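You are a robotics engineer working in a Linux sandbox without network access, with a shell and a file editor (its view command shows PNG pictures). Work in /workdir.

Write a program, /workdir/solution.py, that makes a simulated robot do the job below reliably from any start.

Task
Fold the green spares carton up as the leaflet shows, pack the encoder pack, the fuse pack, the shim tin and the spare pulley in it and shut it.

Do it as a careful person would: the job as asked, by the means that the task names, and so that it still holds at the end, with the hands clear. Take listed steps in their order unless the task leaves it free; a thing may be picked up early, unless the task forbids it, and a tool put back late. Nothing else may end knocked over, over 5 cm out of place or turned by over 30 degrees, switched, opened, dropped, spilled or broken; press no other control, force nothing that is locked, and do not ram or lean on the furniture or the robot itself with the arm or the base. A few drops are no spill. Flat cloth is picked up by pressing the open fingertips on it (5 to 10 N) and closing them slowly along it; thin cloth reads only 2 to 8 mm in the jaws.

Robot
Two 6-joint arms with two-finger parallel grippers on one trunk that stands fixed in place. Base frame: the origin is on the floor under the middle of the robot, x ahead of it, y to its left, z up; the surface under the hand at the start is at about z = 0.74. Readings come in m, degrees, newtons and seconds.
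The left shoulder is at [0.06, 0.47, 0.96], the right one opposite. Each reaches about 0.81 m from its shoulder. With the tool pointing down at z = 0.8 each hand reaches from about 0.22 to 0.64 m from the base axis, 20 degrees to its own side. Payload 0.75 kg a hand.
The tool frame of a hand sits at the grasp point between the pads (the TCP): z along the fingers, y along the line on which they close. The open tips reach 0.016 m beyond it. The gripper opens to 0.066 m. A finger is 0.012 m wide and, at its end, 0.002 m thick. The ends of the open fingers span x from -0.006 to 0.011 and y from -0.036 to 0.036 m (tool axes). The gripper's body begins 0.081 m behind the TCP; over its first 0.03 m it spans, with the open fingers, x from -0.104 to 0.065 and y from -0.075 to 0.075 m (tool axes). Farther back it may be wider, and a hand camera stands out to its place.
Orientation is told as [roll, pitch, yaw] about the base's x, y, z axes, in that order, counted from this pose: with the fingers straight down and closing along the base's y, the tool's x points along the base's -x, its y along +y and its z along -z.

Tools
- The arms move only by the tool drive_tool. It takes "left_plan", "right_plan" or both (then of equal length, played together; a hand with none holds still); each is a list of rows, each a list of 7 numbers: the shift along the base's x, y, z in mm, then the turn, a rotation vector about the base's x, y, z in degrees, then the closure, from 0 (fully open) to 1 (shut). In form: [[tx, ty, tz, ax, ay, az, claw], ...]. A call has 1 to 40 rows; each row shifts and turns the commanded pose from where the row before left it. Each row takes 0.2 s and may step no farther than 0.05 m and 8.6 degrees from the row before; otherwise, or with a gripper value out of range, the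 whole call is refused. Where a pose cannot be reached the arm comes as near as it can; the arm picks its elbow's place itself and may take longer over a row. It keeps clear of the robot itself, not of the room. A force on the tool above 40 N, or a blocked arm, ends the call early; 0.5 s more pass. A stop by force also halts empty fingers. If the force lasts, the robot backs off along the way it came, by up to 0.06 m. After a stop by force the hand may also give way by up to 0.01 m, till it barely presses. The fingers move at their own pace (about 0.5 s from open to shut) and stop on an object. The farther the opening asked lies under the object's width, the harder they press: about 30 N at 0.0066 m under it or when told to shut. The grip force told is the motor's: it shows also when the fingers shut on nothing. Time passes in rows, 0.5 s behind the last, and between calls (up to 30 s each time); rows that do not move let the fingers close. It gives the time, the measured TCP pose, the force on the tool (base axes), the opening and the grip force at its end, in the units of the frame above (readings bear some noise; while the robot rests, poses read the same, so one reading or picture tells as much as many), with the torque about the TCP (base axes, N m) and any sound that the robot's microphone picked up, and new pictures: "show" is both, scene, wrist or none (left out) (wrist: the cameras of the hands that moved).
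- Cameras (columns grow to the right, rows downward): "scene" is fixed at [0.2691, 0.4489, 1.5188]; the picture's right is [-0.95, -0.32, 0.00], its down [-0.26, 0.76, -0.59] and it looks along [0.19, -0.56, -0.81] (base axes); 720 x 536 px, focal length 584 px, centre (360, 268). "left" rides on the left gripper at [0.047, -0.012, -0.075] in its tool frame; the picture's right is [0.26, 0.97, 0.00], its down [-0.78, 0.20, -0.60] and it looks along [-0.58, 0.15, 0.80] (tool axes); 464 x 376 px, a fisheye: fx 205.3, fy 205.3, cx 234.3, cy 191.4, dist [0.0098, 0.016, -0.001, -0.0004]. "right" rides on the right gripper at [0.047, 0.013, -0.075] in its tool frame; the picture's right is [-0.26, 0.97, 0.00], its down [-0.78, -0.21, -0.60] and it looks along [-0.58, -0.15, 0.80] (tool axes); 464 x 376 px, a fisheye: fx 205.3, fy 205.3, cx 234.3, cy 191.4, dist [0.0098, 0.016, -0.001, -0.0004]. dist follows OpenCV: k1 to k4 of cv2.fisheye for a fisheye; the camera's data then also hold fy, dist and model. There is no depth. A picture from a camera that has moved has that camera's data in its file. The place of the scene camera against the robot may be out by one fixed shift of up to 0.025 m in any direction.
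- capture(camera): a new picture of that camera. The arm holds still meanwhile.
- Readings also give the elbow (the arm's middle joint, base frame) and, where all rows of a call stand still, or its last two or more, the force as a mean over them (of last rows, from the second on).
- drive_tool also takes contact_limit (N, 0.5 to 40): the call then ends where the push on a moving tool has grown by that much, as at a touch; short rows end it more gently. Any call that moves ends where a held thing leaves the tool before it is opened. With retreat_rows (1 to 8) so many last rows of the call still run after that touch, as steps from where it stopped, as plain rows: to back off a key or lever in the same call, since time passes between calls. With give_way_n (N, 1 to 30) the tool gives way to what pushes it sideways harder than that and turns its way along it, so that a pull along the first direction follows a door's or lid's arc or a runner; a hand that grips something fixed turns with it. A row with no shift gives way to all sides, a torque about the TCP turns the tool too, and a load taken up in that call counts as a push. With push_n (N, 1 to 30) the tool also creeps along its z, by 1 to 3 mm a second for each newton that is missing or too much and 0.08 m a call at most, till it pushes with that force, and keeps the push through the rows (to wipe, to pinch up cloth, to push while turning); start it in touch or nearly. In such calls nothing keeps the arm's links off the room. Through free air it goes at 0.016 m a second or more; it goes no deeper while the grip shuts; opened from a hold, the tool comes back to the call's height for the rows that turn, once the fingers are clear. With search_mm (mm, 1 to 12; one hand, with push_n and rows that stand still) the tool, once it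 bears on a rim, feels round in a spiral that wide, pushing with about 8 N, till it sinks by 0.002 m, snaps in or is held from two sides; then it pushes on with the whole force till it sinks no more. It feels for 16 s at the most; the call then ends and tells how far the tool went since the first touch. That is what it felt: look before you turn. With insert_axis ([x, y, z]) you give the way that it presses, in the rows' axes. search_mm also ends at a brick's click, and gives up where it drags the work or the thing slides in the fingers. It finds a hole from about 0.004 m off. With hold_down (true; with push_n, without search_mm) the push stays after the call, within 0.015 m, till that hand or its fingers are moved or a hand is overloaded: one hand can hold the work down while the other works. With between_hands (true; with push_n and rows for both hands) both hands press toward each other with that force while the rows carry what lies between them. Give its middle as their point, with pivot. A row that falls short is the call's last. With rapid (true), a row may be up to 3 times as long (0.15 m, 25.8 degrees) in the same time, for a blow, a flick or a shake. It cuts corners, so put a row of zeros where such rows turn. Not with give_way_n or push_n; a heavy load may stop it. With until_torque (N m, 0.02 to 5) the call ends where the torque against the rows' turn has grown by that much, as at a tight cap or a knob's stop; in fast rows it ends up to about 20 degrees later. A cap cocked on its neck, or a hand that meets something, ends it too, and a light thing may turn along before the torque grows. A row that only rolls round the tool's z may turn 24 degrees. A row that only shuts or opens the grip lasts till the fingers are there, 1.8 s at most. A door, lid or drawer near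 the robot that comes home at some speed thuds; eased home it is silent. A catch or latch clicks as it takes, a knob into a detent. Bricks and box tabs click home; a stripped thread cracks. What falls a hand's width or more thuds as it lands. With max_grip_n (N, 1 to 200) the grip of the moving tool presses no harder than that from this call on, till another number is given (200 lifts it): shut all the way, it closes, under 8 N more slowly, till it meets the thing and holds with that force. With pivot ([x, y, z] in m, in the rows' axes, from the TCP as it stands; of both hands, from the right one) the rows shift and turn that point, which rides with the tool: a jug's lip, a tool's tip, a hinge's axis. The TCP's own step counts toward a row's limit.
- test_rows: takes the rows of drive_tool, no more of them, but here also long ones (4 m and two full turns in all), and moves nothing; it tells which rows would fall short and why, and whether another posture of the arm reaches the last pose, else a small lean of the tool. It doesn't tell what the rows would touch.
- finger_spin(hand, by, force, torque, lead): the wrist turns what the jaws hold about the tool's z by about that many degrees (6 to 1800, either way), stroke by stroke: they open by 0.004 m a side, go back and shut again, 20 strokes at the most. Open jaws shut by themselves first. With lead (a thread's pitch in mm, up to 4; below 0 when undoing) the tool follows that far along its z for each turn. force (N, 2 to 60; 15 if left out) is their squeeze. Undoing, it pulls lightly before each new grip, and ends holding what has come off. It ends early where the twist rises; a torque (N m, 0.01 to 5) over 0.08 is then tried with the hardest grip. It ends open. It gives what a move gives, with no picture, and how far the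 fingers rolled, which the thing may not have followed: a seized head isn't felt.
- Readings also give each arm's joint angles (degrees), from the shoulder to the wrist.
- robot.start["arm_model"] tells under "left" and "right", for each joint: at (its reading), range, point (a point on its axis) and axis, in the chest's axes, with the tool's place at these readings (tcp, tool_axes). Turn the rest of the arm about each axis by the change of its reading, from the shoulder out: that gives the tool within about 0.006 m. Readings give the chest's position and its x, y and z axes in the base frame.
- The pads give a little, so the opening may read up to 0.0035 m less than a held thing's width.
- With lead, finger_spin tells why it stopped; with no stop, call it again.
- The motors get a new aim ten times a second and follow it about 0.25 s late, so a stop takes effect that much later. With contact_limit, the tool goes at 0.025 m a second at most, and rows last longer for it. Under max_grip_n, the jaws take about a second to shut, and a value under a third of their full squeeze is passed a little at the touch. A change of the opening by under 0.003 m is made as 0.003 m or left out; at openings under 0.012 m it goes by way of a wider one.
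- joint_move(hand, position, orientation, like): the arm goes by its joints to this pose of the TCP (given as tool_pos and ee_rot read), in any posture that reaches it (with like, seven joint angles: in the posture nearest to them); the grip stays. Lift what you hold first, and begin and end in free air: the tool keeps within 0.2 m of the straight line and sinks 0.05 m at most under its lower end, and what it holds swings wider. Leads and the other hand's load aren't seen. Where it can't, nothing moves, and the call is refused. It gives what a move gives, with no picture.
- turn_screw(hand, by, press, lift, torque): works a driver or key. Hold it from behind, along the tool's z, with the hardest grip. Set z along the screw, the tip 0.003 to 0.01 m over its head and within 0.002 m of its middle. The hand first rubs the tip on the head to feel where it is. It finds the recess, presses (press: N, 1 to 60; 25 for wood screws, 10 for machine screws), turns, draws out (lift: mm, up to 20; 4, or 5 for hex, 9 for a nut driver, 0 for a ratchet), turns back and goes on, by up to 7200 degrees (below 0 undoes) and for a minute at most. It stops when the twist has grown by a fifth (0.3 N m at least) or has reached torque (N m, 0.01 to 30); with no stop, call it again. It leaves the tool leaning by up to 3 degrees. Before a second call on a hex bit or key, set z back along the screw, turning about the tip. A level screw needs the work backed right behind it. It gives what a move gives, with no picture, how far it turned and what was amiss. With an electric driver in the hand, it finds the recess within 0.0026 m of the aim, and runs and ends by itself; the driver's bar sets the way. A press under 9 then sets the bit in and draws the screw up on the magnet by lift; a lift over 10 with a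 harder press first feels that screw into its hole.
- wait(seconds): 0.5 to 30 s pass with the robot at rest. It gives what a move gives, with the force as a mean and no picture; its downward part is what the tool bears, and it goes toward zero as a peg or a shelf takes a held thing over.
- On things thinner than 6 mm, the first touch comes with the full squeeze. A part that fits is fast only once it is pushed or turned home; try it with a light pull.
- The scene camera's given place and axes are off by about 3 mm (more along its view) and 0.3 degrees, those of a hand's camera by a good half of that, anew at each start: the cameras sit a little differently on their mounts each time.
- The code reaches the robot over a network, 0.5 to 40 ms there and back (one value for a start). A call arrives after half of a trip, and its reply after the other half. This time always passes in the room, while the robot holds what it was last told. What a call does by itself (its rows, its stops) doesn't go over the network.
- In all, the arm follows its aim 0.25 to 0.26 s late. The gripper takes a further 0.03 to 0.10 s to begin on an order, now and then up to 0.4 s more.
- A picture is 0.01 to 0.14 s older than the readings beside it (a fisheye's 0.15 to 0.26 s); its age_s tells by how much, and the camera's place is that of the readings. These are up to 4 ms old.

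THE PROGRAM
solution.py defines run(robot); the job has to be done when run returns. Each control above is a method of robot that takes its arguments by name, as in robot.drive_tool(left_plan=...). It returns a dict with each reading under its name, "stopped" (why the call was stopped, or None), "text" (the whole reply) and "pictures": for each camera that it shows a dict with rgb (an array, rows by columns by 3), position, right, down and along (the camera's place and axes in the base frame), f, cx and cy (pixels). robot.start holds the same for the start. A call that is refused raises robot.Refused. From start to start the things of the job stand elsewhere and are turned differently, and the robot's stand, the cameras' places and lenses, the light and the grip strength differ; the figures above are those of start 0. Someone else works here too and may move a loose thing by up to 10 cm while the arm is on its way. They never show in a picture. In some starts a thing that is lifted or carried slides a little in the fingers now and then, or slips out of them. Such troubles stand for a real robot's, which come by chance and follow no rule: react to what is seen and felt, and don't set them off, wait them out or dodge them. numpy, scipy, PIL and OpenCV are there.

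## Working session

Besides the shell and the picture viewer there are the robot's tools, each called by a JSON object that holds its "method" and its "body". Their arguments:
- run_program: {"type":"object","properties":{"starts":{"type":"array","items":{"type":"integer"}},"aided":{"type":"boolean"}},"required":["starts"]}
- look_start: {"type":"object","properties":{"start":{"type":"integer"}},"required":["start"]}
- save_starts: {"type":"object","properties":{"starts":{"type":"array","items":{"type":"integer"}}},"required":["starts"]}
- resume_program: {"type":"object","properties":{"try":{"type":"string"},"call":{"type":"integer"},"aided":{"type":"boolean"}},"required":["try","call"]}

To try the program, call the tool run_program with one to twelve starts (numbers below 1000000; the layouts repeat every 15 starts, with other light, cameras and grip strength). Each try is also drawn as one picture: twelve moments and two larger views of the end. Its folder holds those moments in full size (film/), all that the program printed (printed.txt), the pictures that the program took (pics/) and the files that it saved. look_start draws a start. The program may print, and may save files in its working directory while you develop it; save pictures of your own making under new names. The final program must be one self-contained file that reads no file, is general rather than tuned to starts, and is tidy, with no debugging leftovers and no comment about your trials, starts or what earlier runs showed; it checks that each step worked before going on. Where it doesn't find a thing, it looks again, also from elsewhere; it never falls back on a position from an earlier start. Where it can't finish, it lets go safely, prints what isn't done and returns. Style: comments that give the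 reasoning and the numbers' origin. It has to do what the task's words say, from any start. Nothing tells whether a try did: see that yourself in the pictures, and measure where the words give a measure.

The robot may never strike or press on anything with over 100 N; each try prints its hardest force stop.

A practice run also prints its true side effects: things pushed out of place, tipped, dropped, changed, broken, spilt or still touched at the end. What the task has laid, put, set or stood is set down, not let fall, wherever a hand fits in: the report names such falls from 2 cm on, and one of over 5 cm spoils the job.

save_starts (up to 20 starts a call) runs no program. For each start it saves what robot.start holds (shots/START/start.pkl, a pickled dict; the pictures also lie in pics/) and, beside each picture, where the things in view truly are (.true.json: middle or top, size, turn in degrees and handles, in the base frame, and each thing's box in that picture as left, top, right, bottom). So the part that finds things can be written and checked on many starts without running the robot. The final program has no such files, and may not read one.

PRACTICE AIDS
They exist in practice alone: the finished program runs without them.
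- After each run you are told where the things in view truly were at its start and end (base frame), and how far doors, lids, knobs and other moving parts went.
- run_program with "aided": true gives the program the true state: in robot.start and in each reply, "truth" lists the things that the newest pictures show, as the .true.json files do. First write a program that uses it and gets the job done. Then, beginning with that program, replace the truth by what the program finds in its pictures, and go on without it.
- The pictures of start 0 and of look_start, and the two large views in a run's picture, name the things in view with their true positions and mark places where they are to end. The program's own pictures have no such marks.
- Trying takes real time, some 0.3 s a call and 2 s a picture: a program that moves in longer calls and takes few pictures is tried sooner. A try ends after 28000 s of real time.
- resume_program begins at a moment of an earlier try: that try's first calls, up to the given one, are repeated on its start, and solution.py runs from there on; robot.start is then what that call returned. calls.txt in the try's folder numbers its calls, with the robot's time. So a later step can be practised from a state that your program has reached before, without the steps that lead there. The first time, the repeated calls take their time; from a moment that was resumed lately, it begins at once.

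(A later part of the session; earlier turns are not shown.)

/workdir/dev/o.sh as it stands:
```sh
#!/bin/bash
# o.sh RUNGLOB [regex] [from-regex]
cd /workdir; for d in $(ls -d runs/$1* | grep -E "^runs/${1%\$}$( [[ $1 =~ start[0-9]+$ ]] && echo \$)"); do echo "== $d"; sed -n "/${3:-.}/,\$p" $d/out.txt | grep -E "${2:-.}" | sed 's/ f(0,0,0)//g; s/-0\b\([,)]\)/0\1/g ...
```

{"method": "run_program", "body": {"starts": [19,21,22,27,28,29], "aided": true}}

```text
start 19: the program ran to its end; ended at 1088 s after 618 calls; force stops 0; side effects: none; picture: runs/095_start19/film.png
truly, at the start (base frame, m): green spares carton middle [0.369, 0.091, 0.741], turned -120.0 degrees; encoder pack middle [0.635, 0.189, 0.749], turned -83.0 degrees; green spares carton inside top [0.37, 0.09, 0.743], turned -120.0 degrees; fuse pack middle [0.323, -0.188, 0.749], turned 45.0 degrees; shim tin middle [0.294, -0.06, 0.749], turned 4.0 degrees; spare pulley middle [0.293, 0.294, 0.748], turned -43.0 degrees; green spares carton left front ear middle [0.352, 0.232, 0.741], turned to -0.0 degrees (shut 90.0, open 0.0); green spares carton left side middle [0.426, 0.189, 0.741], turned to 0.0 degrees (shut 90.0, open 0.0); green spares carton front wall middle [0.297, 0.133, 0.741], turned to -0.0 degrees (shut 90.0, open 0.0); green spares carton wall top middle [0.275, 0.146, 0.741], turned to -0.0 degrees (shut 90.0, open 0.0); green spares carton inner wall middle [0.254, 0.158, 0.741], turned to 0.0 degrees (shut 90.0, open 0.0); green spares carton left back ear middle [0.497, 0.147, 0.741], turned to 0.0 degrees (shut 90.0, open 0.0); green spares carton back wall middle [0.441, 0.049, 0.741], turned to -0.0 degrees (shut 90.0, open 0.0); green spares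 carton right back ear middle [0.383, -0.048, 0.741], turned to 0.0 degrees (shut 90.0, open 0.0); green spares carton right side middle [0.312, -0.006, 0.741], turned to 0.0 degrees (shut 90.0, open 0.0); green spares carton right lid wing middle [0.459, -0.08, 0.741], turned to 0.0 degrees (shut 90.0, open 0.0)
truly, at the end (base frame, m): green spares carton inside top [0.385, -0.028, 0.743], turned 0.0 degrees; green spares carton wall top middle [0.385, -0.089, 0.785], turned to 82.6 degrees (shut 90.0, open 0.0); green spares carton front wall middle [0.385, -0.092, 0.763], turned to 89.4 degrees (shut 90.0, open 0.0); green spares carton inner wall middle [0.385, -0.085, 0.764], turned to 96.4 degrees (shut 90.0, open 0.0); green spares carton lid flap middle [0.385, -0.08, 0.763], turned to 84.7 degrees (shut 90.0, open 0.0); scrap tray middle [0.505, -0.22, 0.754], turned -90.0 degrees; green spares carton lid middle [0.385, -0.023, 0.782], turned to 94.9 degrees (shut 90.0, open 0.0); green wheel middle [0.455, -0.38, 0.901], turned -90.0 degrees; roller spacer middle [0.455, -0.38, 0.92], turned -90.0 degrees; roller spacer middle [0.455, -0.38, 0.882], turned -90.0 degrees; roller bearing middle [0.455, -0.38, 0.937], turned -90.0 degrees; orange wheel middle [0.455, -0.38, 0.863], turned -90.0 degrees; roller thumb nut middle [0.455, -0.38, 0.95], turned -90.0 degrees; roller spacer middle [0.455, -0.38, 0.845], turned -90.0 degrees; green wheel middle [0.455, -0.38, 0.826], turned -90.0 degrees; green spares carton right side middle [0.476, -0.03, 0.763], turned to 91.1 degrees (shut 90.0, open 0.0)
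truly, parts that move: green spares carton left front ear turns from 90 (shut) to 0 (open) degrees: -0 at the start, -78.3 to 139.9 on the way, 89.6 at the end; green spares carton left side turns from 90 (shut) to 0 (open) degrees: 0 at the start, 0 to 160.5 on the way, 91.7 at the end; green spares carton front wall turns from 90 (shut) to 0 (open) degrees: -0 at the start, -0 to 90.7 on the way, 89.4 at the end; green spares carton wall top turns from 90 (shut) to 0 (open) degrees: -0 at the start, -0 to 97.7 on the way, 82.6 at the end; green spares carton inner wall turns from 90 (shut) to 0 (open) degrees: 0 at the start, 0 to 109.3 on the way, 96.4 at the end; green spares carton left back ear turns from 90 (shut) to 0 (open) degrees: 0 at the start, -78.2 to 158.8 on the way, 89.8 at the end; green spares carton back wall turns from 90 (shut) to 0 (open) degrees: -0 at the start, -0.2 to 90.7 on the way, 87.3 at the end; green spares carton right back ear turns from 90 (shut) to 0 (open) degrees: 0 at the start, -77.4 to 159.2 on the way, 90.1 at the end

start 21: the program ran to its end; ended at 1049 s after 595 calls; force stops 0; side effects: none; picture: runs/095_start21/film.png
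truly, at the start (base frame, m): green spares carton middle [0.389, 0.121, 0.741], turned -88.0 degrees; encoder pack middle [0.413, 0.32, 0.749], turned -14.0 degrees; green spares carton inside top [0.391, 0.121, 0.743], turned -88.0 degrees; fuse pack middle [0.472, -0.077, 0.749], turned 106.0 degrees; shim tin middle [0.308, -0.143, 0.749], turned 119.0 degrees; spare pulley middle [0.489, 0.302, 0.748], turned 88.0 degrees; green spares carton right front ear middle [0.307, 0.005, 0.741], turned to -0.0 degrees (shut 90.0, open 0.0); yellow tray middle [0.405, 0.42, 0.752], turned -180.0 degrees; green spares carton right side middle [0.392, 0.008, 0.741], turned to 0.0 degrees (shut 90.0, open 0.0); green spares carton left back ear middle [0.468, 0.236, 0.741], turned to 0.0 degrees (shut 90.0, open 0.0); green spares carton left side middle [0.386, 0.234, 0.741], turned to 0.0 degrees (shut 90.0, open 0.0); green spares carton right back ear middle [0.475, 0.01, 0.741], turned to 0.0 degrees (shut 90.0, open 0.0); green spares carton left lid wing middle [0.55, 0.228, 0.741], turned to 0.0 degrees (shut 90.0, open 0.0); green spares carton front wall middle [0.306, 0.118, 0.741], turned to -0.0 degrees (shut 90.0, open 0.0); green spares carton wall top middle [0.281, 0.117, 0.741], turned to -0.0 degrees (shut 90.0, open 0.0); green spares carton inner wall middle [0.256, 0.117, 0.741], turned to 0.0 degrees (shut 90.0, open 0.0)
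truly, at the end (base frame, m): green spares carton inside top [0.388, -0.018, 0.743], turned -2.0 degrees; green spares carton wall top middle [0.386, -0.078, 0.785], turned to 82.4 degrees (shut 90.0, open 0.0); green spares carton front wall middle [0.386, -0.082, 0.763], turned to 89.4 degrees (shut 90.0, open 0.0); green spares carton lid flap middle [0.386, -0.07, 0.769], turned to 87.0 degrees (shut 90.0, open 0.0); green spares carton inner wall middle [0.386, -0.075, 0.764], turned to 96.6 degrees (shut 90.0, open 0.0); scrap tray middle [0.505, -0.22, 0.754], turned -90.0 degrees; green wheel middle [0.455, -0.38, 0.901], turned -90.0 degrees; roller spacer middle [0.455, -0.38, 0.92], turned -90.0 degrees; roller spacer middle [0.455, -0.38, 0.882], turned -90.0 degrees; roller bearing middle [0.455, -0.38, 0.937], turned -90.0 degrees; green spares carton lid middle [0.388, -0.013, 0.785], turned to 92.3 degrees (shut 90.0, open 0.0); orange wheel middle [0.455, -0.38, 0.863], turned -90.0 degrees; roller thumb nut middle [0.455, -0.38, 0.95], turned -90.0 degrees; roller spacer middle [0.455, -0.38, 0.845], turned -90.0 degrees; green wheel middle [0.455, -0.38, 0.826], turned -90.0 degrees; roller spacer middle [0.455, -0.38, 0.807], turned -90.0 degrees
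truly, parts that move: green spares carton right front ear turns from 90 (shut) to 0 (open) degrees: -0 at the start, -78.9 to 141.2 on the way, 89.6 at the end; green spares carton right side turns from 90 (shut) to 0 (open) degrees: 0 at the start, 0 to 160.8 on the way, 90.9 at the end; green spares carton left back ear turns from 90 (shut) to 0 (open) degrees: 0 at the start, -77.7 to 152.7 on the way, 89.4 at the end; green spares carton left side turns from 90 (shut) to 0 (open) degrees: 0 at the start, 0 to 160.4 on the way, 91 at the end; green spares carton right back ear turns from 90 (shut) to 0 (open) degrees: 0 at the start, -78.9 to 158.4 on the way, 89.4 at the end; green spares carton left lid wing turns from 90 (shut) to 0 (open) degrees: 0 at the start, 0 to 165.8 on the way, 94.6 at the end; green spares carton front wall turns from 90 (shut) to 0 (open) degrees: -0 at the start, -0 to 90.7 on the way, 89.4 at the end; green spares carton wall top turns from 90 (shut) to 0 (open) degrees: -0 at the start, -0 to 97.7 on the way, 82.4 at the end

start 22: the program ran to its end; ended at 1192 s after 691 calls; force stops 1, the hardest at 40 N; side effects: none; picture: runs/095_start22/film.png
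truly, at the start (base frame, m): green spares carton middle [0.378, 0.119, 0.741], turned -90.0 degrees; encoder pack middle [0.292, 0.309, 0.749], turned -34.0 degrees; green spares carton inside top [0.38, 0.119, 0.743], turned -90.0 degrees; fuse pack middle [0.341, -0.165, 0.749], turned 42.0 degrees; shim tin middle [0.561, -0.067, 0.749], turned 93.0 degrees; spare pulley middle [0.551, 0.32, 0.748], turned 26.0 degrees; green spares carton right side middle [0.379, 0.006, 0.741], turned to 0.0 degrees (shut 90.0, open 0.0); green spares carton right front ear middle [0.293, 0.005, 0.741], turned to -0.0 degrees (shut 90.0, open 0.0); green spares carton right back ear middle [0.461, 0.006, 0.741], turned to 0.0 degrees (shut 90.0, open 0.0); green spares carton front wall middle [0.295, 0.118, 0.741], turned to -0.0 degrees (shut 90.0, open 0.0); green spares carton wall top middle [0.27, 0.118, 0.741], turned to -0.0 degrees (shut 90.0, open 0.0); green spares carton inner wall middle [0.245, 0.118, 0.741], turned to 0.0 degrees (shut 90.0, open 0.0); green spares carton back wall middle [0.461, 0.119, 0.741], turned to -0.0 degrees (shut 90.0, open 0.0); green spares carton right lid wing middle [0.542, 0.017, 0.741], turned to 0.0 degrees (shut 90.0, open 0.0); green spares carton left side middle [0.377, 0.232, 0.741], turned to 0.0 degrees (shut 90.0, open 0.0); green spares carton left front ear middle [0.292, 0.231, 0.741], turned to -0.0 degrees (shut 90.0, open 0.0)
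truly, at the end (base frame, m): green spares carton inside top [0.388, -0.027, 0.743], turned -1.0 degrees; green spares carton wall top middle [0.388, -0.087, 0.785], turned to 82.0 degrees (shut 90.0, open 0.0); green spares carton front wall middle [0.387, -0.091, 0.763], turned to 89.4 degrees (shut 90.0, open 0.0); green spares carton inner wall middle [0.388, -0.084, 0.764], turned to 96.9 degrees (shut 90.0, open 0.0); green spares carton lid flap middle [0.388, -0.079, 0.765], turned to 85.6 degrees (shut 90.0, open 0.0); scrap tray middle [0.52, -0.212, 0.754], turned -89.0 degrees; green wheel middle [0.455, -0.38, 0.901], turned -90.0 degrees; roller spacer middle [0.455, -0.38, 0.92], turned -90.0 degrees; roller spacer middle [0.455, -0.38, 0.882], turned -90.0 degrees; roller bearing middle [0.455, -0.38, 0.937], turned -90.0 degrees; orange wheel middle [0.455, -0.38, 0.863], turned -90.0 degrees; roller thumb nut middle [0.455, -0.38, 0.95], turned -90.0 degrees; green spares carton lid middle [0.388, -0.022, 0.783], turned to 93.9 degrees (shut 90.0, open 0.0); roller spacer middle [0.455, -0.38, 0.845], turned -90.0 degrees; green wheel middle [0.455, -0.38, 0.826], turned -90.0 degrees; roller spacer middle [0.455, -0.38, 0.807], turned -90.0 degrees
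truly, parts that move: green spares carton right side turns from 90 (shut) to 0 (open) degrees: 0 at the start, 0 to 160.7 on the way, 90.2 at the end; green spares carton right front ear turns from 90 (shut) to 0 (open) degrees: -0 at the start, -78.8 to 147.2 on the way, 89.6 at the end; green spares carton right back ear turns from 90 (shut) to 0 (open) degrees: 0 at the start, -78.7 to 161.1 on the way, 89.4 at the end; green spares carton front wall turns from 90 (shut) to 0 (open) degrees: -0 at the start, -0 to 90.7 on the way, 89.4 at the end; green spares carton wall top turns from 90 (shut) to 0 (open) degrees: -0 at the start, -0 to 97.9 on the way, 82 at the end; green spares carton inner wall turns from 90 (shut) to 0 (open) degrees: 0 at the start, 0 to 109.3 on the way, 96.9 at the end; green spares carton back wall turns from 90 (shut) to 0 (open) degrees: -0 at the start, -0.2 to 90.6 on the way, 87.2 at the end; green spares carton right lid wing turns from 90 (shut) to 0 (open) degrees: 0 at the start, 0 to 170.5 on the way, 94.7 at the end

start 27: the program ran to its end; ended at 1060 s after 606 calls; force stops 0; side effects: none; picture: runs/095_start27/film.png
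truly, at the start (base frame, m): green spares carton middle [0.402, 0.104, 0.741], turned -69.0 degrees; encoder pack middle [0.38, 0.312, 0.749], turned -115.0 degrees; green spares carton inside top [0.404, 0.105, 0.743], turned -69.0 degrees; fuse pack middle [0.536, -0.042, 0.749], turned -166.0 degrees; shim tin middle [0.34, -0.104, 0.749], turned 12.0 degrees; spare pulley middle [0.304, 0.338, 0.748], turned -174.0 degrees; green spares carton inner wall middle [0.279, 0.057, 0.741], turned to -0.0 degrees (shut 90.0, open 0.0); green spares carton right front ear middle [0.363, -0.032, 0.741], turned to -0.0 degrees (shut 90.0, open 0.0); green spares carton wall top middle [0.302, 0.066, 0.741], turned to -0.0 degrees (shut 90.0, open 0.0); green spares carton front wall middle [0.325, 0.074, 0.741], turned to -0.0 degrees (shut 90.0, open 0.0); yellow tray middle [0.455, 0.42, 0.752], turned -180.0 degrees; green spares carton left back ear middle [0.439, 0.239, 0.741], turned to 0.0 degrees (shut 90.0, open 0.0); green spares carton right side middle [0.443, -0.001, 0.741], turned to 0.0 degrees (shut 90.0, open 0.0); green spares carton left side middle [0.362, 0.21, 0.741], turned to 0.0 degrees (shut 90.0, open 0.0); green spares carton left lid wing middle [0.519, 0.259, 0.741], turned to 0.0 degrees (shut 90.0, open 0.0); stamp middle [0.325, 0.55, 0.764], turned 90.0 degrees
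truly, at the end (base frame, m): green spares carton inside top [0.387, -0.031, 0.743], turned -1.0 degrees; green spares carton wall top middle [0.386, -0.091, 0.785], turned to 81.4 degrees (shut 90.0, open 0.0); green spares carton front wall middle [0.386, -0.094, 0.763], turned to 89.4 degrees (shut 90.0, open 0.0); green spares carton inner wall middle [0.386, -0.087, 0.764], turned to 97.5 degrees (shut 90.0, open 0.0); green spares carton lid flap middle [0.386, -0.082, 0.767], turned to 86.6 degrees (shut 90.0, open 0.0); green spares carton lid middle [0.387, -0.025, 0.785], turned to 92.8 degrees (shut 90.0, open 0.0); scrap tray middle [0.555, -0.22, 0.754], turned -90.0 degrees; green spares carton right side middle [0.478, -0.034, 0.763], turned to 91.7 degrees (shut 90.0, open 0.0); green wheel middle [0.505, -0.38, 0.901], turned -90.0 degrees; roller spacer middle [0.505, -0.38, 0.92], turned -90.0 degrees; roller spacer middle [0.505, -0.38, 0.882], turned -90.0 degrees; roller bearing middle [0.505, -0.38, 0.937], turned -90.0 degrees; orange wheel middle [0.505, -0.38, 0.863], turned -90.0 degrees; roller thumb nut middle [0.505, -0.38, 0.95], turned -90.0 degrees; roller spacer middle [0.505, -0.38, 0.845], turned -90.0 degrees; green wheel middle [0.505, -0.38, 0.826], turned -90.0 degrees
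truly, parts that move: green spares carton inner wall turns from 90 (shut) to 0 (open) degrees: -0 at the start, -0 to 109 on the way, 97.5 at the end; green spares carton right front ear turns from 90 (shut) to 0 (open) degrees: -0 at the start, -78.9 to 142.4 on the way, 89.6 at the end; green spares carton wall top turns from 90 (shut) to 0 (open) degrees: -0 at the start, -0 to 97.6 on the way, 81.4 at the end; green spares carton front wall turns from 90 (shut) to 0 (open) degrees: -0 at the start, -0 to 90.7 on the way, 89.4 at the end; green spares carton left back ear turns from 90 (shut) to 0 (open) degrees: 0 at the start, -78.1 to 151.9 on the way, 89.4 at the end; green spares carton right side turns from 90 (shut) to 0 (open) degrees: 0 at the start, 0 to 160.8 on the way, 91.7 at the end; green spares carton left side turns from 90 (shut) to 0 (open) degrees: 0 at the start, 0 to 160.5 on the way, 91 at the end; green spares carton left lid wing turns from 90 (shut) to 0 (open) degrees: 0 at the start, 0 to 171.9 on the way, 98.6 at the end

start 28: the program ran to its end; ended at 1036 s after 585 calls; force stops 0; side effects: none; picture: runs/095_start28/film.png
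truly, at the start (base frame, m): green spares carton middle [0.401, -0.005, 0.741], turned -90.0 degrees; encoder pack middle [0.282, 0.165, 0.749], turned -58.0 degrees; green spares carton inside top [0.403, -0.005, 0.743], turned -90.0 degrees; fuse pack middle [0.343, -0.231, 0.749], turned -85.0 degrees; shim tin middle [0.512, -0.162, 0.749], turned 178.0 degrees; spare pulley middle [0.508, 0.212, 0.748], turned -80.0 degrees; green spares carton right front ear middle [0.316, -0.118, 0.741], turned to -0.0 degrees (shut 90.0, open 0.0); green spares carton right side middle [0.402, -0.118, 0.741], turned to 0.0 degrees (shut 90.0, open 0.0); green spares carton left front ear middle [0.315, 0.108, 0.741], turned to -0.0 degrees (shut 90.0, open 0.0); green spares carton left side middle [0.401, 0.109, 0.741], turned to 0.0 degrees (shut 90.0, open 0.0); green spares carton front wall middle [0.318, -0.005, 0.741], turned to -0.0 degrees (shut 90.0, open 0.0); green spares carton wall top middle [0.293, -0.005, 0.741], turned to -0.0 degrees (shut 90.0, open 0.0); green spares carton inner wall middle [0.269, -0.005, 0.741], turned to 0.0 degrees (shut 90.0, open 0.0); green spares carton right back ear middle [0.484, -0.117, 0.741], turned to 0.0 degrees (shut 90.0, open 0.0); green spares carton left back ear middle [0.483, 0.109, 0.741], turned to 0.0 degrees (shut 90.0, open 0.0); yellow tray middle [0.405, 0.32, 0.752], turned -180.0 degrees
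truly, at the end (base frame, m): green spares carton inside top [0.392, -0.027, 0.743], turned -2.0 degrees; green spares carton wall top middle [0.39, -0.087, 0.785], turned to 82.9 degrees (shut 90.0, open 0.0); green spares carton front wall middle [0.39, -0.091, 0.763], turned to 89.4 degrees (shut 90.0, open 0.0); green spares carton inner wall middle [0.39, -0.084, 0.764], turned to 96.1 degrees (shut 90.0, open 0.0); green spares carton lid flap middle [0.39, -0.079, 0.767], turned to 86.4 degrees (shut 90.0, open 0.0); yellow tray middle [0.405, 0.32, 0.752], turned -180.0 degrees; scrap tray middle [0.505, -0.32, 0.754], turned -90.0 degrees; green spares carton back wall middle [0.394, 0.034, 0.763], turned to 87.1 degrees (shut 90.0, open 0.0); green spares carton lid middle [0.392, -0.022, 0.784], turned to 93.1 degrees (shut 90.0, open 0.0); green spares carton right side middle [0.483, -0.032, 0.763], turned to 91.7 degrees (shut 90.0, open 0.0); green spares carton left lid wing middle [0.307, -0.021, 0.769], turned to 96.4 degrees (shut 90.0, open 0.0); green spares carton left side middle [0.301, -0.026, 0.763], turned to 91.4 degrees (shut 90.0, open 0.0); green wheel middle [0.455, -0.48, 0.901], turned -90.0 degrees; roller spacer middle [0.455, -0.48, 0.92], turned -90.0 degrees; roller bearing middle [0.455, -0.48, 0.937], turned -90.0 degrees; orange wheel middle [0.455, -0.48, 0.863], turned -90.0 degrees
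truly, parts that move: green spares carton right front ear turns from 90 (shut) to 0 (open) degrees: -0 at the start, -77.5 to 140.9 on the way, 89.6 at the end; green spares carton right side turns from 90 (shut) to 0 (open) degrees: 0 at the start, 0 to 160.3 on the way, 91.7 at the end; green spares carton left front ear turns from 90 (shut) to 0 (open) degrees: -0 at the start, -78.4 to 140.9 on the way, 89.6 at the end; green spares carton left side turns from 90 (shut) to 0 (open) degrees: 0 at the start, 0 to 160.6 on the way, 91.4 at the end; green spares carton front wall turns from 90 (shut) to 0 (open) degrees: -0 at the start, -0 to 90.7 on the way, 89.4 at the end; green spares carton wall top turns from 90 (shut) to 0 (open) degrees: -0 at the start, -0 to 98.5 on the way, 82.9 at the end; green spares carton inner wall turns from 90 (shut) to 0 (open) degrees: 0 at the start, 0 to 109.9 on the way, 96.1 at the end; green spares carton right back ear turns from 90 (shut) to 0 (open) degrees: 0 at the start, -77.5 to 164.3 on the way, 89.4 at the end

start 29: the program ran to its end; ended at 1214 s after 695 calls; force stops 1, the hardest at 40 N; side effects: none; picture: runs/095_start29/film.png
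truly, at the start (base frame, m): green spares carton middle [0.374, 0.015, 0.741], turned -94.0 degrees; encoder pack middle [0.345, 0.214, 0.749], turned 73.0 degrees; green spares carton inside top [0.376, 0.015, 0.743], turned -94.0 degrees; fuse pack middle [0.414, -0.17, 0.749], turned -75.0 degrees; shim tin middle [0.313, -0.155, 0.749], turned 166.0 degrees; spare pulley middle [0.634, 0.177, 0.748], turned 143.0 degrees; green spares carton left front ear middle [0.297, 0.133, 0.741], turned to -0.0 degrees (shut 90.0, open 0.0); green spares carton left side middle [0.382, 0.128, 0.741], turned to 0.0 degrees (shut 90.0, open 0.0); green spares carton front wall middle [0.291, 0.02, 0.741], turned to -0.0 degrees (shut 90.0, open 0.0); green spares carton wall top middle [0.266, 0.022, 0.741], turned to -0.0 degrees (shut 90.0, open 0.0); green spares carton inner wall middle [0.242, 0.024, 0.741], turned to 0.0 degrees (shut 90.0, open 0.0); green spares carton left back ear middle [0.464, 0.122, 0.741], turned to 0.0 degrees (shut 90.0, open 0.0); green spares carton back wall middle [0.457, 0.009, 0.741], turned to -0.0 degrees (shut 90.0, open 0.0); green spares carton right front ear middle [0.281, -0.092, 0.741], turned to -0.0 degrees (shut 90.0, open 0.0); yellow tray middle [0.405, 0.32, 0.752], turned -180.0 degrees; green spares carton left lid wing middle [0.545, 0.106, 0.741], turned to 0.0 degrees (shut 90.0, open 0.0)
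truly, at the end (base frame, m): green spares carton middle [0.388, -0.027, 0.741], turned -2.0 degrees; encoder pack middle [0.34, -0.033, 0.752], turned 87.0 degrees; green spares carton inside top [0.388, -0.025, 0.743], turned -2.0 degrees; fuse pack middle [0.44, -0.009, 0.752], turned 88.0 degrees; shim tin middle [0.389, 0.0, 0.752], turned -125.0 degrees; spare pulley middle [0.398, -0.044, 0.751], turned -113.0 degrees; green spares carton lid middle [0.39, 0.043, 0.829], turned to 56.3 degrees (shut 90.0, open 0.0); green spares carton lid flap middle [0.389, 0.008, 0.88], turned to 81.8 degrees (shut 90.0, open 0.0); green spares carton wall top middle [0.387, -0.085, 0.785], turned to 83.4 degrees (shut 90.0, open 0.0); green spares carton left lid wing middle [0.306, 0.03, 0.827], turned to 101.9 degrees (shut 90.0, open 0.0); green spares carton front wall middle [0.386, -0.088, 0.763], turned to 89.4 degrees (shut 90.0, open 0.0); green spares carton inner wall middle [0.387, -0.081, 0.764], turned to 95.6 degrees (shut 90.0, open 0.0); green spares carton back wall middle [0.39, 0.048, 0.759], turned to 52.3 degrees (shut 90.0, open 0.0); green spares carton left back ear middle [0.324, 0.034, 0.762], turned to 89.2 degrees (shut 90.0, open 0.0); green spares carton right back ear middle [0.456, 0.03, 0.762], turned to 88.9 degrees (shut 90.0, open 0.0); green spares carton left side middle [0.297, -0.024, 0.763], turned to 91.7 degrees (shut 90.0, open 0.0)
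truly, parts that move: green spares carton left front ear turns from 90 (shut) to 0 (open) degrees: -0 at the start, -78.9 to 134.8 on the way, 89.6 at the end; green spares carton left side turns from 90 (shut) to 0 (open) degrees: 0 at the start, 0 to 160.7 on the way, 91.7 at the end; green spares carton front wall turns from 90 (shut) to 0 (open) degrees: -0 at the start, -0 to 90.7 on the way, 89.4 at the end; green spares carton wall top turns from 90 (shut) to 0 (open) degrees: -0 at the start, -0 to 98.5 on the way, 83.4 at the end; green spares carton inner wall turns from 90 (shut) to 0 (open) degrees: 0 at the start, 0 to 109.1 on the way, 95.6 at the end; green spares carton left back ear turns from 90 (shut) to 0 (open) degrees: 0 at the start, -78.9 to 154.2 on the way, 89.2 at the end; green spares carton back wall turns from 90 (shut) to 0 (open) degrees: -0 at the start, -0.5 to 90.6 on the way, 52.3 at the end; green spares carton right front ear turns from 90 (shut) to 0 (open) degrees: -0 at the start, -77 to 140.6 on the way, 89.6 at the end
```

```bash
cd /workdir; W=210 dev/o.sh 095 "Again|FAIL|CRASH|40 N|back_wall.*m0|>> .* fold_tuck" | sed 's/lbe=.. rbe=..//; s/fix([^)]*)//' | cut -c1-190
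```

```text
== runs/095_start19
   >> #45 fold_back_wall:1779 l m0.90  true (351,1,1) est (-1.2,1.4,-1.1)  
   >> #46 fold_back_wall:1797 l m0.91  true (347,1,1) est (1.0,1.2,-0.4)   bw=26
   >> #47 fold_back_wall:1801 l m0.92  true (347,1,1) est (0.6,1.6,-0.3)   bw=13
   >> #63 fold_tuck:1879 l m0.85  true (384,-94,90) est (-0.9,0.8,0.1)   wt=86 bw=16 llw=98 rlw=101 lf=64
== runs/095_start21
   >> #41 fold_back_wall:1779 l m0.90  true (352,7,1) est (0.8,-3.4,-1.4)  
   >> #42 fold_back_wall:1797 l m0.88  true (350,7,1) est (2.8,-2.6,-1.4)   bw=-0~24
   >> #43 fold_back_wall:1801 l m0.92  true (350,7,1) est (2.6,-2.2,-1.3)   bw=-0~11
   >> #59 fold_tuck:1879 l m0.92  true (385,-89,91) est (1.3,-1.0,-0.5)   wt=86 bw=15 llw=95 rlw=97 lf=76
== runs/095_start22
[44] set_down:1227 R(459,-226,29) e(0.0,0.0,0.0) F(1,1,1) w39/8 STOP stopped in row 7 (right hand): the force on the tool passed its limit at 40 N (the readings are from after the stop); the
Again Trying to clear a place: stopped in row 7 (right hand): the force on the tool passed its limit at 40 N (the readings are from after the stop); the commanded pose is now the measured on
Again Trying to fold the right side up: the fingertip has slipped over the edge fold_side:1485 prise_up:1468
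   >> #70 fold_back_wall:1779 l m0.90  true (348,4,0) est (0.5,-2.0,-0.6)  
   >> #71 fold_back_wall:1797 l m0.89  true (347,2,0) est (2.2,-0.6,-0.9)   bw=-0~26
   >> #72 fold_back_wall:1801 l m0.91  true (347,2,0) est (3.0,-0.4,-1.0)   bw=-0~11
   >> #88 fold_tuck:1879 l m0.88  true (383,-83,91) est (2.5,-0.3,0.3)   wt=86 iw=93 bw=15 llw=97 rlw=96 lf=69
Again Trying to pack the encoder pack: stopped in row 5 (left hand): the held thing left the tool; the commanded pose is now the measured one pack:1942 put_in:1956 glide:955
== runs/095_start27
   >> #46 fold_back_wall:1779 l m0.90  true (349,-2,0) est (-1.4,0.9,-0.9)  
   >> #47 fold_back_wall:1797 l m0.91  true (345,-3,-1) est (-0.4,0.2,0.1)   bw=-0~24
   >> #48 fold_back_wall:1801 l m0.92  true (345,-3,-1) est (-1.5,0.2,0.0)   bw=-0~10
   >> #64 fold_tuck:1879 l m0.91  true (379,-113,91) est (2.2,1.8,0.5)   wt=86 iw=93 bw=15 llw=99 rlw=97 lf=73
== runs/095_start28
   >> #42 fold_back_wall:1779 l m0.90  true (353,-1,-1) est (1.4,2.5,-0.2)   fw=89~86
   >> #43 fold_back_wall:1797 l m0.88  true (349,-2,-1) est (5.0,3.0,-0.3)   fw=90~86 bw=-0~25
   >> #44 fold_back_wall:1801 l m0.92  true (349,-1,-1) est (5.3,2.6,-0.0)   fw=89~86 bw=-0~10
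   >> #58 fold_tuck:1879 l m0.87  true (386,-115,90) est (1.5,1.6,0.1)   bw=15 llw=97 rlw=101 lf=69
== runs/095_start29
Again Trying to roll the inner wall in and lock it: the right hand has not got where it was sent lock_front:1674 roll_inner_wall:1639 approach:1001
   >> #48 fold_back_wall:1779 l m0.89  true (352,-1,-2) est (0.9,1.0,-0.5)  
   >> #49 fold_back_wall:1797 l m0.91  true (347,-6,-4) est (6.1,2.8,-0.5)   bw=-0~26 l=10~0
   >> #50 fold_back_wall:1801 l m0.92  true (348,-6,-4) est (5.9,2.5,-0.6)   bw=-0~11
   >> #64 fold_tuck:1879 l m0.92  true (382,-105,88) est (3.5,0.6,0.6)   wt=87 bw=14 llw=103 rlw=96 lf=82
Again Trying to shut the lid: the lid has not stayed shut shut_lid:2120
Again Trying to shut the lid: the carton does not look as expected shut_lid:2104 tuck_in:2088 swing_lid_over:2024
[1129] swing_lid_over:2030 L(33,-25,103) e(0.0,0.0,0.0) F(-4,-6,-1) w0/0 R(-75,-11,37) e(0.0,0.0,0.0) F(-4,3,4) w0/26 STOP stopped in row 2 (left hand): the force on the tool passed its limi
Again Trying to shut the lid: stopped in row 2 (left hand): the force on the tool passed its limit at 40 N (the readings are from after the stop); the commanded pose is now the measured one 
Again Trying to shut the lid: the lid has not stayed shut shut_lid:2120
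FAIL gave up: shut the lid 2361
```

```bash
cd /workdir; W=185 dev/o.sh 095_start29 . "MARK crease" | sed -n '1,62p'
```

```text
== runs/095_start29
MARK crease call 570 t 1017.7
[1020] work_from:1359 L(222,-5,150) e(-0.8,-0.9,0.0) F(-2,-6,-3) w66/0 R(-179,-15,148) e(-1.7,-0.0,-1.6) F(-4,7,0) w66/0 
[1022] get_behind_lid:1992 L(159,-1,166) e(-0.6,-1.2,-0.9) F(-1,-1,3) w66/0 
   >> #86 get_behind_lid:1992 l m0.83 fix(-1.7,-1.1,-2.5,2.5,-2.3,1.5) true (384,-25,88) est (1.3,0.6,-1.8)  lbe=90 rbe=91 wt=84~88 iw=95~90 bw=50 l=24 llw=103 rlw=96 lf=82
[1024] get_behind_lid:1993 L(135,1,127) e(0.4,0.6,-0.3) F(4,6,2) w0/24 
[1026] swing_lid_over:2026 R(-86,0,79) e(-1.1,-0.2,-1.2) F(-5,4,3) w66/0 
   >> #87 swing_lid_over:2026 r m0.85 fix(5.2,-3.7,1.5,2.2,1.2,-4.7) true (384,-25,88) est (1.1,0.9,-1.6)  lbe=90 rbe=91 wt=84~88 iw=95~90 bw=50 l=24 llw=103 rlw=96 lf=82
[1028] swing_lid_over:2027 R(-72,0,37) e(-0.1,-0.2,-0.9) F(-4,4,3) w0/22 
[1029] swing_lid_over:2028 R(-66,0,37) e(-0.8,-0.4,-0.5) F(-5,5,3) w0/22 
[1030] swing_lid_over:2030 L(99,0,124) e(-0.9,-0.2,0.0) f(0,0,0) F(3,6,2) w0/25 R(-66,0,37) e(-0.7,-0.5,-0.5) F(-5,5,4) w0/24 
[1031] swing_lid_over:2030 L(82,1,127) e(0.0,1.0,0.2) f(0,1,1) F(4,6,1) w0/24 R(-66,-1,37) e(-0.5,-0.6,-1.0) f(0,0,0) F(-5,5,3) w0/22 
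[1032] swing_lid_over:2030 L(63,1,121) e(-2.0,1.4,0.3) f(-1,0,0) F(5,6,2) w0/25 R(-66,-1,37) e(-0.5,-0.7,-1.0) F(-3,0,1) w0/23 
[1032] swing_lid_over:2030 L(52,0,114) e(-3.2,0.8,1.1) f(-1,0,0) F(5,4,3) w0/24 R(-65,-1,37) e(-0.4,-0.7,-1.1) f(0,1,0) F(-1,0,2) w0/22 
[1033] swing_lid_over:2030 L(46,2,103) e(-1.2,2.3,-1.6) f(0,1,0) F(6,5,3) w0/24 R(-65,-1,37) e(-0.4,-0.9,-1.1) f(-2,0,0) F(-1,2,1) w0/23 
[1034] swing_lid_over:2030 L(38,2,100) e(-2.5,2.2,0.8) f(0,1,0) F(6,7,4) w0/24 R(-66,-2,37) e(-0.6,-1.6,-0.8) f(-2,1,0) F(1,0,2) w0/22 !!NEAR {'l-carton': 5}
[1035] swing_lid_over:2030 L(32,1,95) e(-0.3,2.1,-0.7) f(0,1,-1) F(5,6,4) w0/24 R(-67,-1,36) e(-2.0,-0.6,-2.0) f(-3,1,0) F(-3,4,2) w0/23 !!NEAR {'l-carton': 1}
[1035] swing_lid_over:2030 L(25,1,89) e(0.4,0.9,-1.9) f(-1,0,-2) F(7,6,3) w0/25 R(-66,1,36) e(-0.9,1.0,-2.2) f(-2,1,0) F(-1,1,1) w0/23 !!NEAR {'l-carton': 1}
[1036] swing_lid_over:2030 L(21,1,84) e(1.3,-0.7,-0.9) f(0,0,-2) F(6,4,4) w0/24 R(-66,0,36) e(-0.7,0.2,-1.7) f(-1,1,0) F(-3,3,2) w0/23 !!NEAR {'l-carton': 1}
[1037] swing_lid_over:2030 L(15,0,77) e(1.5,-0.1,-1.4) f(0,0,-2) F(6,5,6) w0/24 R(-66,0,36) e(-0.7,0.2,-1.7) f(-1,1,0) F(-2,2,3) w0/22 !!NEAR {'l-carton': 1}
[1038] swing_lid_over:2032 R(-78,1,40) e(-0.2,1.3,-0.4) F(6,-7,-6) w0/22 
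[1040] __init__:2050 R(-96,1,92) e(-1.1,1.2,-0.5) F(0,-1,-6) w66/0 
   >> #88 __init__:2052 r m0.73 fix(2.7,-0.7,2.0,2.7,0.8,-3.0) true (384,-24,88) est (-0.8,1.5,-0.0)  lbe=90 rbe=91 wt=84~88 iw=95~90 bw=91 l=60 llw=103 rlw=96 lf=82~69
[1042] push_in:2072 R(-78,1,71) e(-0.5,0.8,-0.3) F(-6,5,2) w0/26 
[1043] step:2066 L(13,-2,76) e(1.0,-0.3,-2.0) f(0,0,-2) F(4,4,4) w0/24 R(-71,0,72) e(-0.6,-0.5,0.7) F(-5,5,1) w0/26 
[1044] step:2066 L(13,-2,76) e(0.9,-0.3,-2.0) f(-1,0,-2) F(5,3,3) w0/24 R(-63,1,67) e(1.6,0.8,1.2) f(1,0,0) F(-5,6,3) w0/26 
[1045] step:2066 L(12,-2,76) e(-0.5,-0.4,-1.6) f(-2,0,-2) F(5,2,4) w0/25 R(-58,0,64) e(2.3,0.2,1.5) f(2,0,0) F(-6,5,2) w0/26 
[1046] step:2066 L(10,-1,76) e(-2.0,0.7,-1.4) f(-3,0,-2) F(3,0,3) w0/25 R(-52,2,60) e(1.2,1.5,0.9) f(2,1,0) F(-8,6,3) w0/26 
[1047] step:2066 L(10,-1,76) e(-2.2,0.8,-1.4) f(-3,0,-2) F(5,5,3) w0/24 R(-48,1,59) e(0.4,1.4,0.9) f(1,1,0) F(-8,5,2) w0/25 
[1048] step:2066 L(9,-1,76) e(-2.8,1.3,-1.5) f(-2,-1,-2) F(7,6,2) w0/24 R(-47,2,59) e(0.8,1.6,0.3) f(2,1,0) F(-7,5,3) w0/26 
[1049] step:2066 L(8,-1,74) e(-1.7,0.6,1.1) f(-2,-1,-2) F(7,6,5) w0/25 R(-46,1,54) e(2.6,1.0,0.6) f(2,0,0) F(-1,-1,2) w0/26 !!NEAR {'l-carton': 4}
[1049] step:2066 L(7,-2,74) e(-1.7,-0.4,2.9) f(-2,-1,-2) F(8,7,7) w0/23 R(-47,0,53) e(1.7,0.3,0.3) f(2,0,0) F(-1,0,-2) w0/26 !!NEAR {'l-carton': 2}
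[1050] step:2066 L(7,-2,68) e(-1.4,-0.4,-2.0) f(-2,-2,-6) F(2,2,6) w0/24 R(-49,2,53) e(0.3,1.5,-0.4) f(2,0,0) F(1,-2,-2) w0/26 !!NEAR {'l-carton': 2}
[1051] step:2066 L(8,-2,63) e(1.1,-0.5,-2.0) f(-1,-2,-6) F(6,4,8) w0/24 R(-50,1,52) e(-1.2,1.2,-1.3) f(2,0,0) F(3,-6,-5) w0/25 !!NEAR {'l-carton': 1}
[1052] step:2066 L(7,-4,59) e(1.7,-2.0,-1.2) f(-1,-2,-6) F(8,7,11) w0/24 R(-52,0,51) e(-3.3,-0.3,-1.7) f(2,0,0) F(-2,-1,-7) w0/26 !!NEAR {'l-carton': 1}
[1053] step:2066 L(7,-4,51) e(2.2,-2.1,-4.8) f(-2,-2,-6) F(3,3,4) w0/24 R(-52,1,53) e(0.7,1.0,-0.4) f(2,0,0) F(5,-7,-4) w0/26 !!NEAR {'l-carton': 1}
[1055] tuck_in:2098 L(7,-3,46) e(3.3,-2.9,-4.4) f(0,0,-6) F(-1,-4,8) w0/24 R(-77,0,55) e(0.8,0.1,-1.1) F(6,-6,-4) w0/26 !!NEAR {'l-carton': 1}
[1057] shut_lid:2110 L(5,-3,46) e(2.1,-3.0,3.5) f(1,0,-10) F(3,-1,20) w0/24 !!NEAR {'l-carton': 0}
[1069] shut_lid:2112 L(4,1,69) e(1.2,1.2,-3.1) F(-4,-5,-4) w0/24 !!NEAR {'l-carton': 1}
[1070] shut_lid:2114 L(110,-3,119) e(0.4,-3.2,-0.5) F(-5,-8,-4) w66/0 R(-121,0,90) e(-1.1,-0.2,-0.2) F(4,-5,-4) w66/0 
   >> #89 shut_lid:2116 r m0.75 fix(2.7,-0.3,1.8,1.8,0.8,-2.8) true (386,-25,87) est (-4.5,3.2,1.1)  lbe=89 rbe=90 wt=84~88 iw=95~90 bw=52~88 l=55~36 llw=102 rlw=95 lf=82~90
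Again Trying to shut the lid: the lid has not stayed shut shut_lid:2120
[1081] clear_hands:2166 L(110,-4,121) e(-0.2,0.0,0.3) F(-1,-2,0) w66/0 R(-122,-1,90) e(-0.4,0.1,-0.2) F(2,-1,-2) w66/0 
[1084] clear_hands:2173 L(152,-2,175) e(-0.7,2.0,-0.6) F(-4,-8,-2) w66/0 
[1086] clear_hands:2173 R(-166,-1,145) e(0.3,-0.1,-0.1) F(4,-6,-4) w66/0 
[1088] survey:1089 L(350,190,240) e(-0.3,0.4,0.5) F(-3,4,-3) w66/0 R(350,-190,240) e(-0.4,-0.5,0.4) F(-6,-7,-3) w66/0 
[1093] work_from:1359 L(227,-7,149) e(0.8,-1.4,-0.8) F(0,0,4) w66/0 R(-174,-22,150) e(-0.8,-1.8,-0.0) F(1,-1,3) w66/0 
[1095] get_behind_lid:1992 L(145,1,133) e(0.5,1.0,-1.8) F(0,-2,2) w66/0 
   >> #92 get_behind_lid:1992 l m0.51*** fix(-1.2,-1.8,-0.5,-0.2,-5.0,0.9) true (386,-25,87) est (-33.0,-124.9,-8.4)  lbe=89 rbe=89~93 wt=84~88 iw=95~90 bw=52~-1 l=55~78 llw=102 rlw=95 
[1098] get_behind_lid:1992 L(146,-1,134) e(1.3,-1.0,-0.7) F(6,9,1) w66/0 
   >> #93 get_behind_lid:1992 l m0.27*** fix(-1.6,-2.6,-1.0,-0.2,-2.7,0.3) true (386,-25,87) est (-33.0,-124.9,-8.4)  lbe=89 rbe=89~93 wt=84~88 iw=95~90 bw=63~-1 l=59~78 llw=102 rlw=95 
[1101] get_behind_lid:1992 L(174,0,168) e(2.0,-0.4,-2.2) F(-5,-10,-3) w66/0 
   >> #94 get_behind_lid:1992 l m0.30*** fix(-0.4,-4.0,-0.6,-1.7,-3.2,1.4) true (386,-25,87) est (-33.0,-124.9,-8.4)  lbe=89 rbe=89~93 wt=84~88 iw=95~90 bw=52~-1 l=55~78 llw=102 rlw=95 
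Again Trying to shut the lid: the carton does not look as expected shut_lid:2104 tuck_in:2088 swing_lid_over:2024
[1103] clear_hands:2166 L(174,-1,168) e(-0.1,-0.5,0.3) F(-3,-4,1) w66/0 R(-43,-52,148) e(-0.6,0.2,-0.3) F(-2,2,-1) w66/0 
[1106] clear_hands:2173 L(215,1,222) e(-2.1,2.1,-1.3) F(-1,-1,-5) w66/0 
[1108] clear_hands:2173 R(-77,-58,208) e(0.1,0.8,-0.5) F(1,0,-6) w66/0 
[1111] survey:1089 L(350,189,241) e(-0.1,-0.7,1.3) F(7,-6,0) w66/0 R(350,-190,240) e(0.1,-0.5,-0.2) F(-5,-6,-3) w66/0 
[1116] work_from:1359 L(223,-9,149) e(-1.1,0.9,-1.0) F(-1,-1,3) w66/0 R(-178,-24,152) e(-1.8,-2.2,1.6) F(0,-1,3) w66/0 
[1118] get_behind_lid:1992 L(121,1,151) e(1.4,1.5,-2.0) F(1,1,3) w66/0 
   >> #97 get_behind_lid:1992 l m0.77 fix(-3.1,0.3,1.7,1.2,-0.9,0.5) true (386,-25,87) est (-3.4,-3.0,0.9)  lbe=89 rbe=89~93 wt=84~88 iw=95~90 bw=52~49 l=55 llw=102 rlw=95 lf=82~70
[1120] get_behind_lid:1993 L(87,0,128) e(0.9,0.2,0.2) F(4,6,3) w0/26 
```

```bash
cd /workdir; for d in runs/08[3-9]* runs/09[0-5]*; do [ -f $d/out.txt ] || continue; a=$(grep -E ">> .* fold_tuck" $d/out.txt | tail -1 | grep -oE "lf=[-0-9~]+"); [ -z "$a" ] && continue; m=$(grep -E ">> .* fold_flap.*lf=" $d/out.txt | tail -1 | grep -oE "m0\.[0-9*]+|lf=[-0-9~]+" | tr '\n' ' '); e=$(grep -cE "Again Trying to shut" $d/out.txt); z=$(grep -E ">> .*end\+30" $d/out.txt | grep -oE " (l|lf|bw)=[0-9]+" | tr -d '\n'); echo "${d#runs/} mid $m set $a retries $e end$z"; done; W=170 dev/o.sh 095_start29 "fold_flap|press_down|fold_tuck" "MARK wing2" | sed -n 2,24p
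```

```text
088_start22 mid m0.58* lf=70  set lf=70 retries 0 end bw=87 l=93 lf=87
088_start26 mid m0.64* lf=69  set lf=69 retries 0 end bw=88 l=96 lf=84
088_start32 mid m0.67* lf=77  set lf=69 retries 1 end bw=87 l=94 lf=86
088_start33 mid m0.80 lf=91~80  set lf=72 retries 0 end bw=87 l=93 lf=86
088_start34 mid m0.54* lf=73  set lf=71 retries 0 end bw=87 l=94 lf=86
088_start36 mid m0.66* lf=69  set lf=72 retries 0 end bw=87 l=94 lf=85
092_start24 mid m0.66* lf=72  set lf=66 retries 0 end bw=87 l=92 lf=86
092_start25 mid m0.61* lf=67  set lf=72 retries 0 end bw=87 l=94 lf=86
092_start29 mid m0.64*** lf=69  set lf=76 retries 0 end bw=87 l=92 lf=87
092_start34 mid m0.56* lf=75  set lf=68 retries 0 end bw=87 l=94 lf=86
092_start46 mid m0.39*** lf=74~60  set lf=71 retries 0 end bw=87 l=94 lf=86
092_start50 mid m0.43*** lf=73~60  set lf=68 retries 0 end bw=87 l=94 lf=86
094_start50 mid m0.53* lf=76  set lf=69 retries 0 end
095_start19 mid m0.58* lf=73  set lf=64 retries 0 end bw=87 l=95 lf=85
095_start21 mid m0.56* lf=74  set lf=76 retries 0 end bw=87 l=92 lf=87
095_start22 mid m0.76 lf=69  set lf=69 retries 0 end bw=87 l=94 lf=86
095_start27 mid m0.54* lf=74  set lf=73 retries 0 end bw=87 l=93 lf=87
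095_start28 mid m0.69* lf=70  set lf=69 retries 0 end bw=87 l=93 lf=86
095_start29 mid m0.40*** lf=74~60  set lf=82 retries 4 end
[754] fold_flap:1837 L(293,0,21) e(1.0,0.4,-1.5) F(3,4,3) w40/0 
   >> #61 fold_flap:1837 l m0.89 fix(-4.1,1.2,-5.1,4.1,-1.2,0.5) true (382,-104,88) est (5.5,-4.9,-0.1)  lbe=89 rbe=91 wt=87 bw=14 llw=103 rlw=96
[761] fold_flap:1839 L(269,0,11) e(-1.1,0.4,-0.7) F(2,4,2) w40/0 
[763] fold_flap:1840 L(244,0,8) e(0.3,0.2,-0.6) F(3,4,3) w40/0 
[764] press_down:1305 R(169,-1,12) e(-0.6,-1.3,0.4) F(-9,6,4) w50/0 
[765] press_down:1306 R(171,-2,6) e(0.6,-1.6,2.7) f(0,0,-6) F(-5,2,12) w50/0 
[766] press_down:1310 R(170,-1,5) e(-0.7,0.2,-1.1) f(0,0,-20) F(1,0,17) w50/0 
[768] fold_flap:1844 L(229,0,24) e(-3.6,-0.1,1.2) f(-8,0,5) F(6,-3,-11) w41/4 
   >> #63 fold_flap:1849 l m0.40*** fix(-2.8,0.6,-6.8,3.7,-0.8,1.0) true (382,-103,88) est (5.2,-5.6,0.1) tilt 14 lbe=89 rbe=91 wt=87 bw=14 llw=103 rlw=96 lf=74~60
[770] fold_flap:1853 L(218,2,30) e(-8.1,1.8,4.1) f(-9,0,2) F(4,-1,-4) w40/1 R(170,-2,5) e(-1.0,0.1,-1.2) f(4,0,-20) F(-5,0,19) w50/0 
[771] fold_flap:1853 L(209,5,32) e(-8.7,5.1,4.1) f(-7,1,0) F(7,5,5) w40/0 R(170,-2,5) e(-1.0,-0.0,-1.2) f(4,-1,-20) F(3,-4,20) w50/0 
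[772] fold_flap:1853 L(203,5,28) e(-5.9,5.2,1.6) f(-4,0,-3) F(5,5,6) w40/0 R(170,-2,5) e(-0.9,-0.0,-1.2) f(3,0,-20) F(1,-3,21) w50/0 
[772] fold_flap:1853 L(202,5,26) e(-7.1,5.1,-0.1) f(-4,-1,-4) F(4,5,7) w40/0 R(170,-2,5) e(-1.0,-0.0,-1.2) f(2,0,-20) F(6,-5,20) w50/0 
[784] fold_flap:1855 L(234,0,23) e(-0.0,0.1,0.3) F(-1,0,2) w40/0 
[786] fold_flap:1856 L(262,1,103) e(-0.9,0.9,-1.2) F(-3,-6,-3) w40/0 
[789] fold_flap:1858 R(165,1,45) e(1.0,2.2,-4.4) F(11,-7,-5) w50/0 
[793] fold_flap:1859 R(-92,-11,150) e(-0.9,-0.4,-0.5) F(4,-7,-4) w66/0 
[795] fold_tuck:1878 L(256,2,89) e(0.5,1.5,-0.6) F(5,7,1) w66/0 
   >> #64 fold_tuck:1879 l m0.92 fix(-2.1,-1.2,0.0,0.7,-2.6,1.6) true (382,-105,88) est (3.5,0.6,0.6)  lbe=89 rbe=91 wt=87 bw=14 llw=103 rlw=96 lf=82
```

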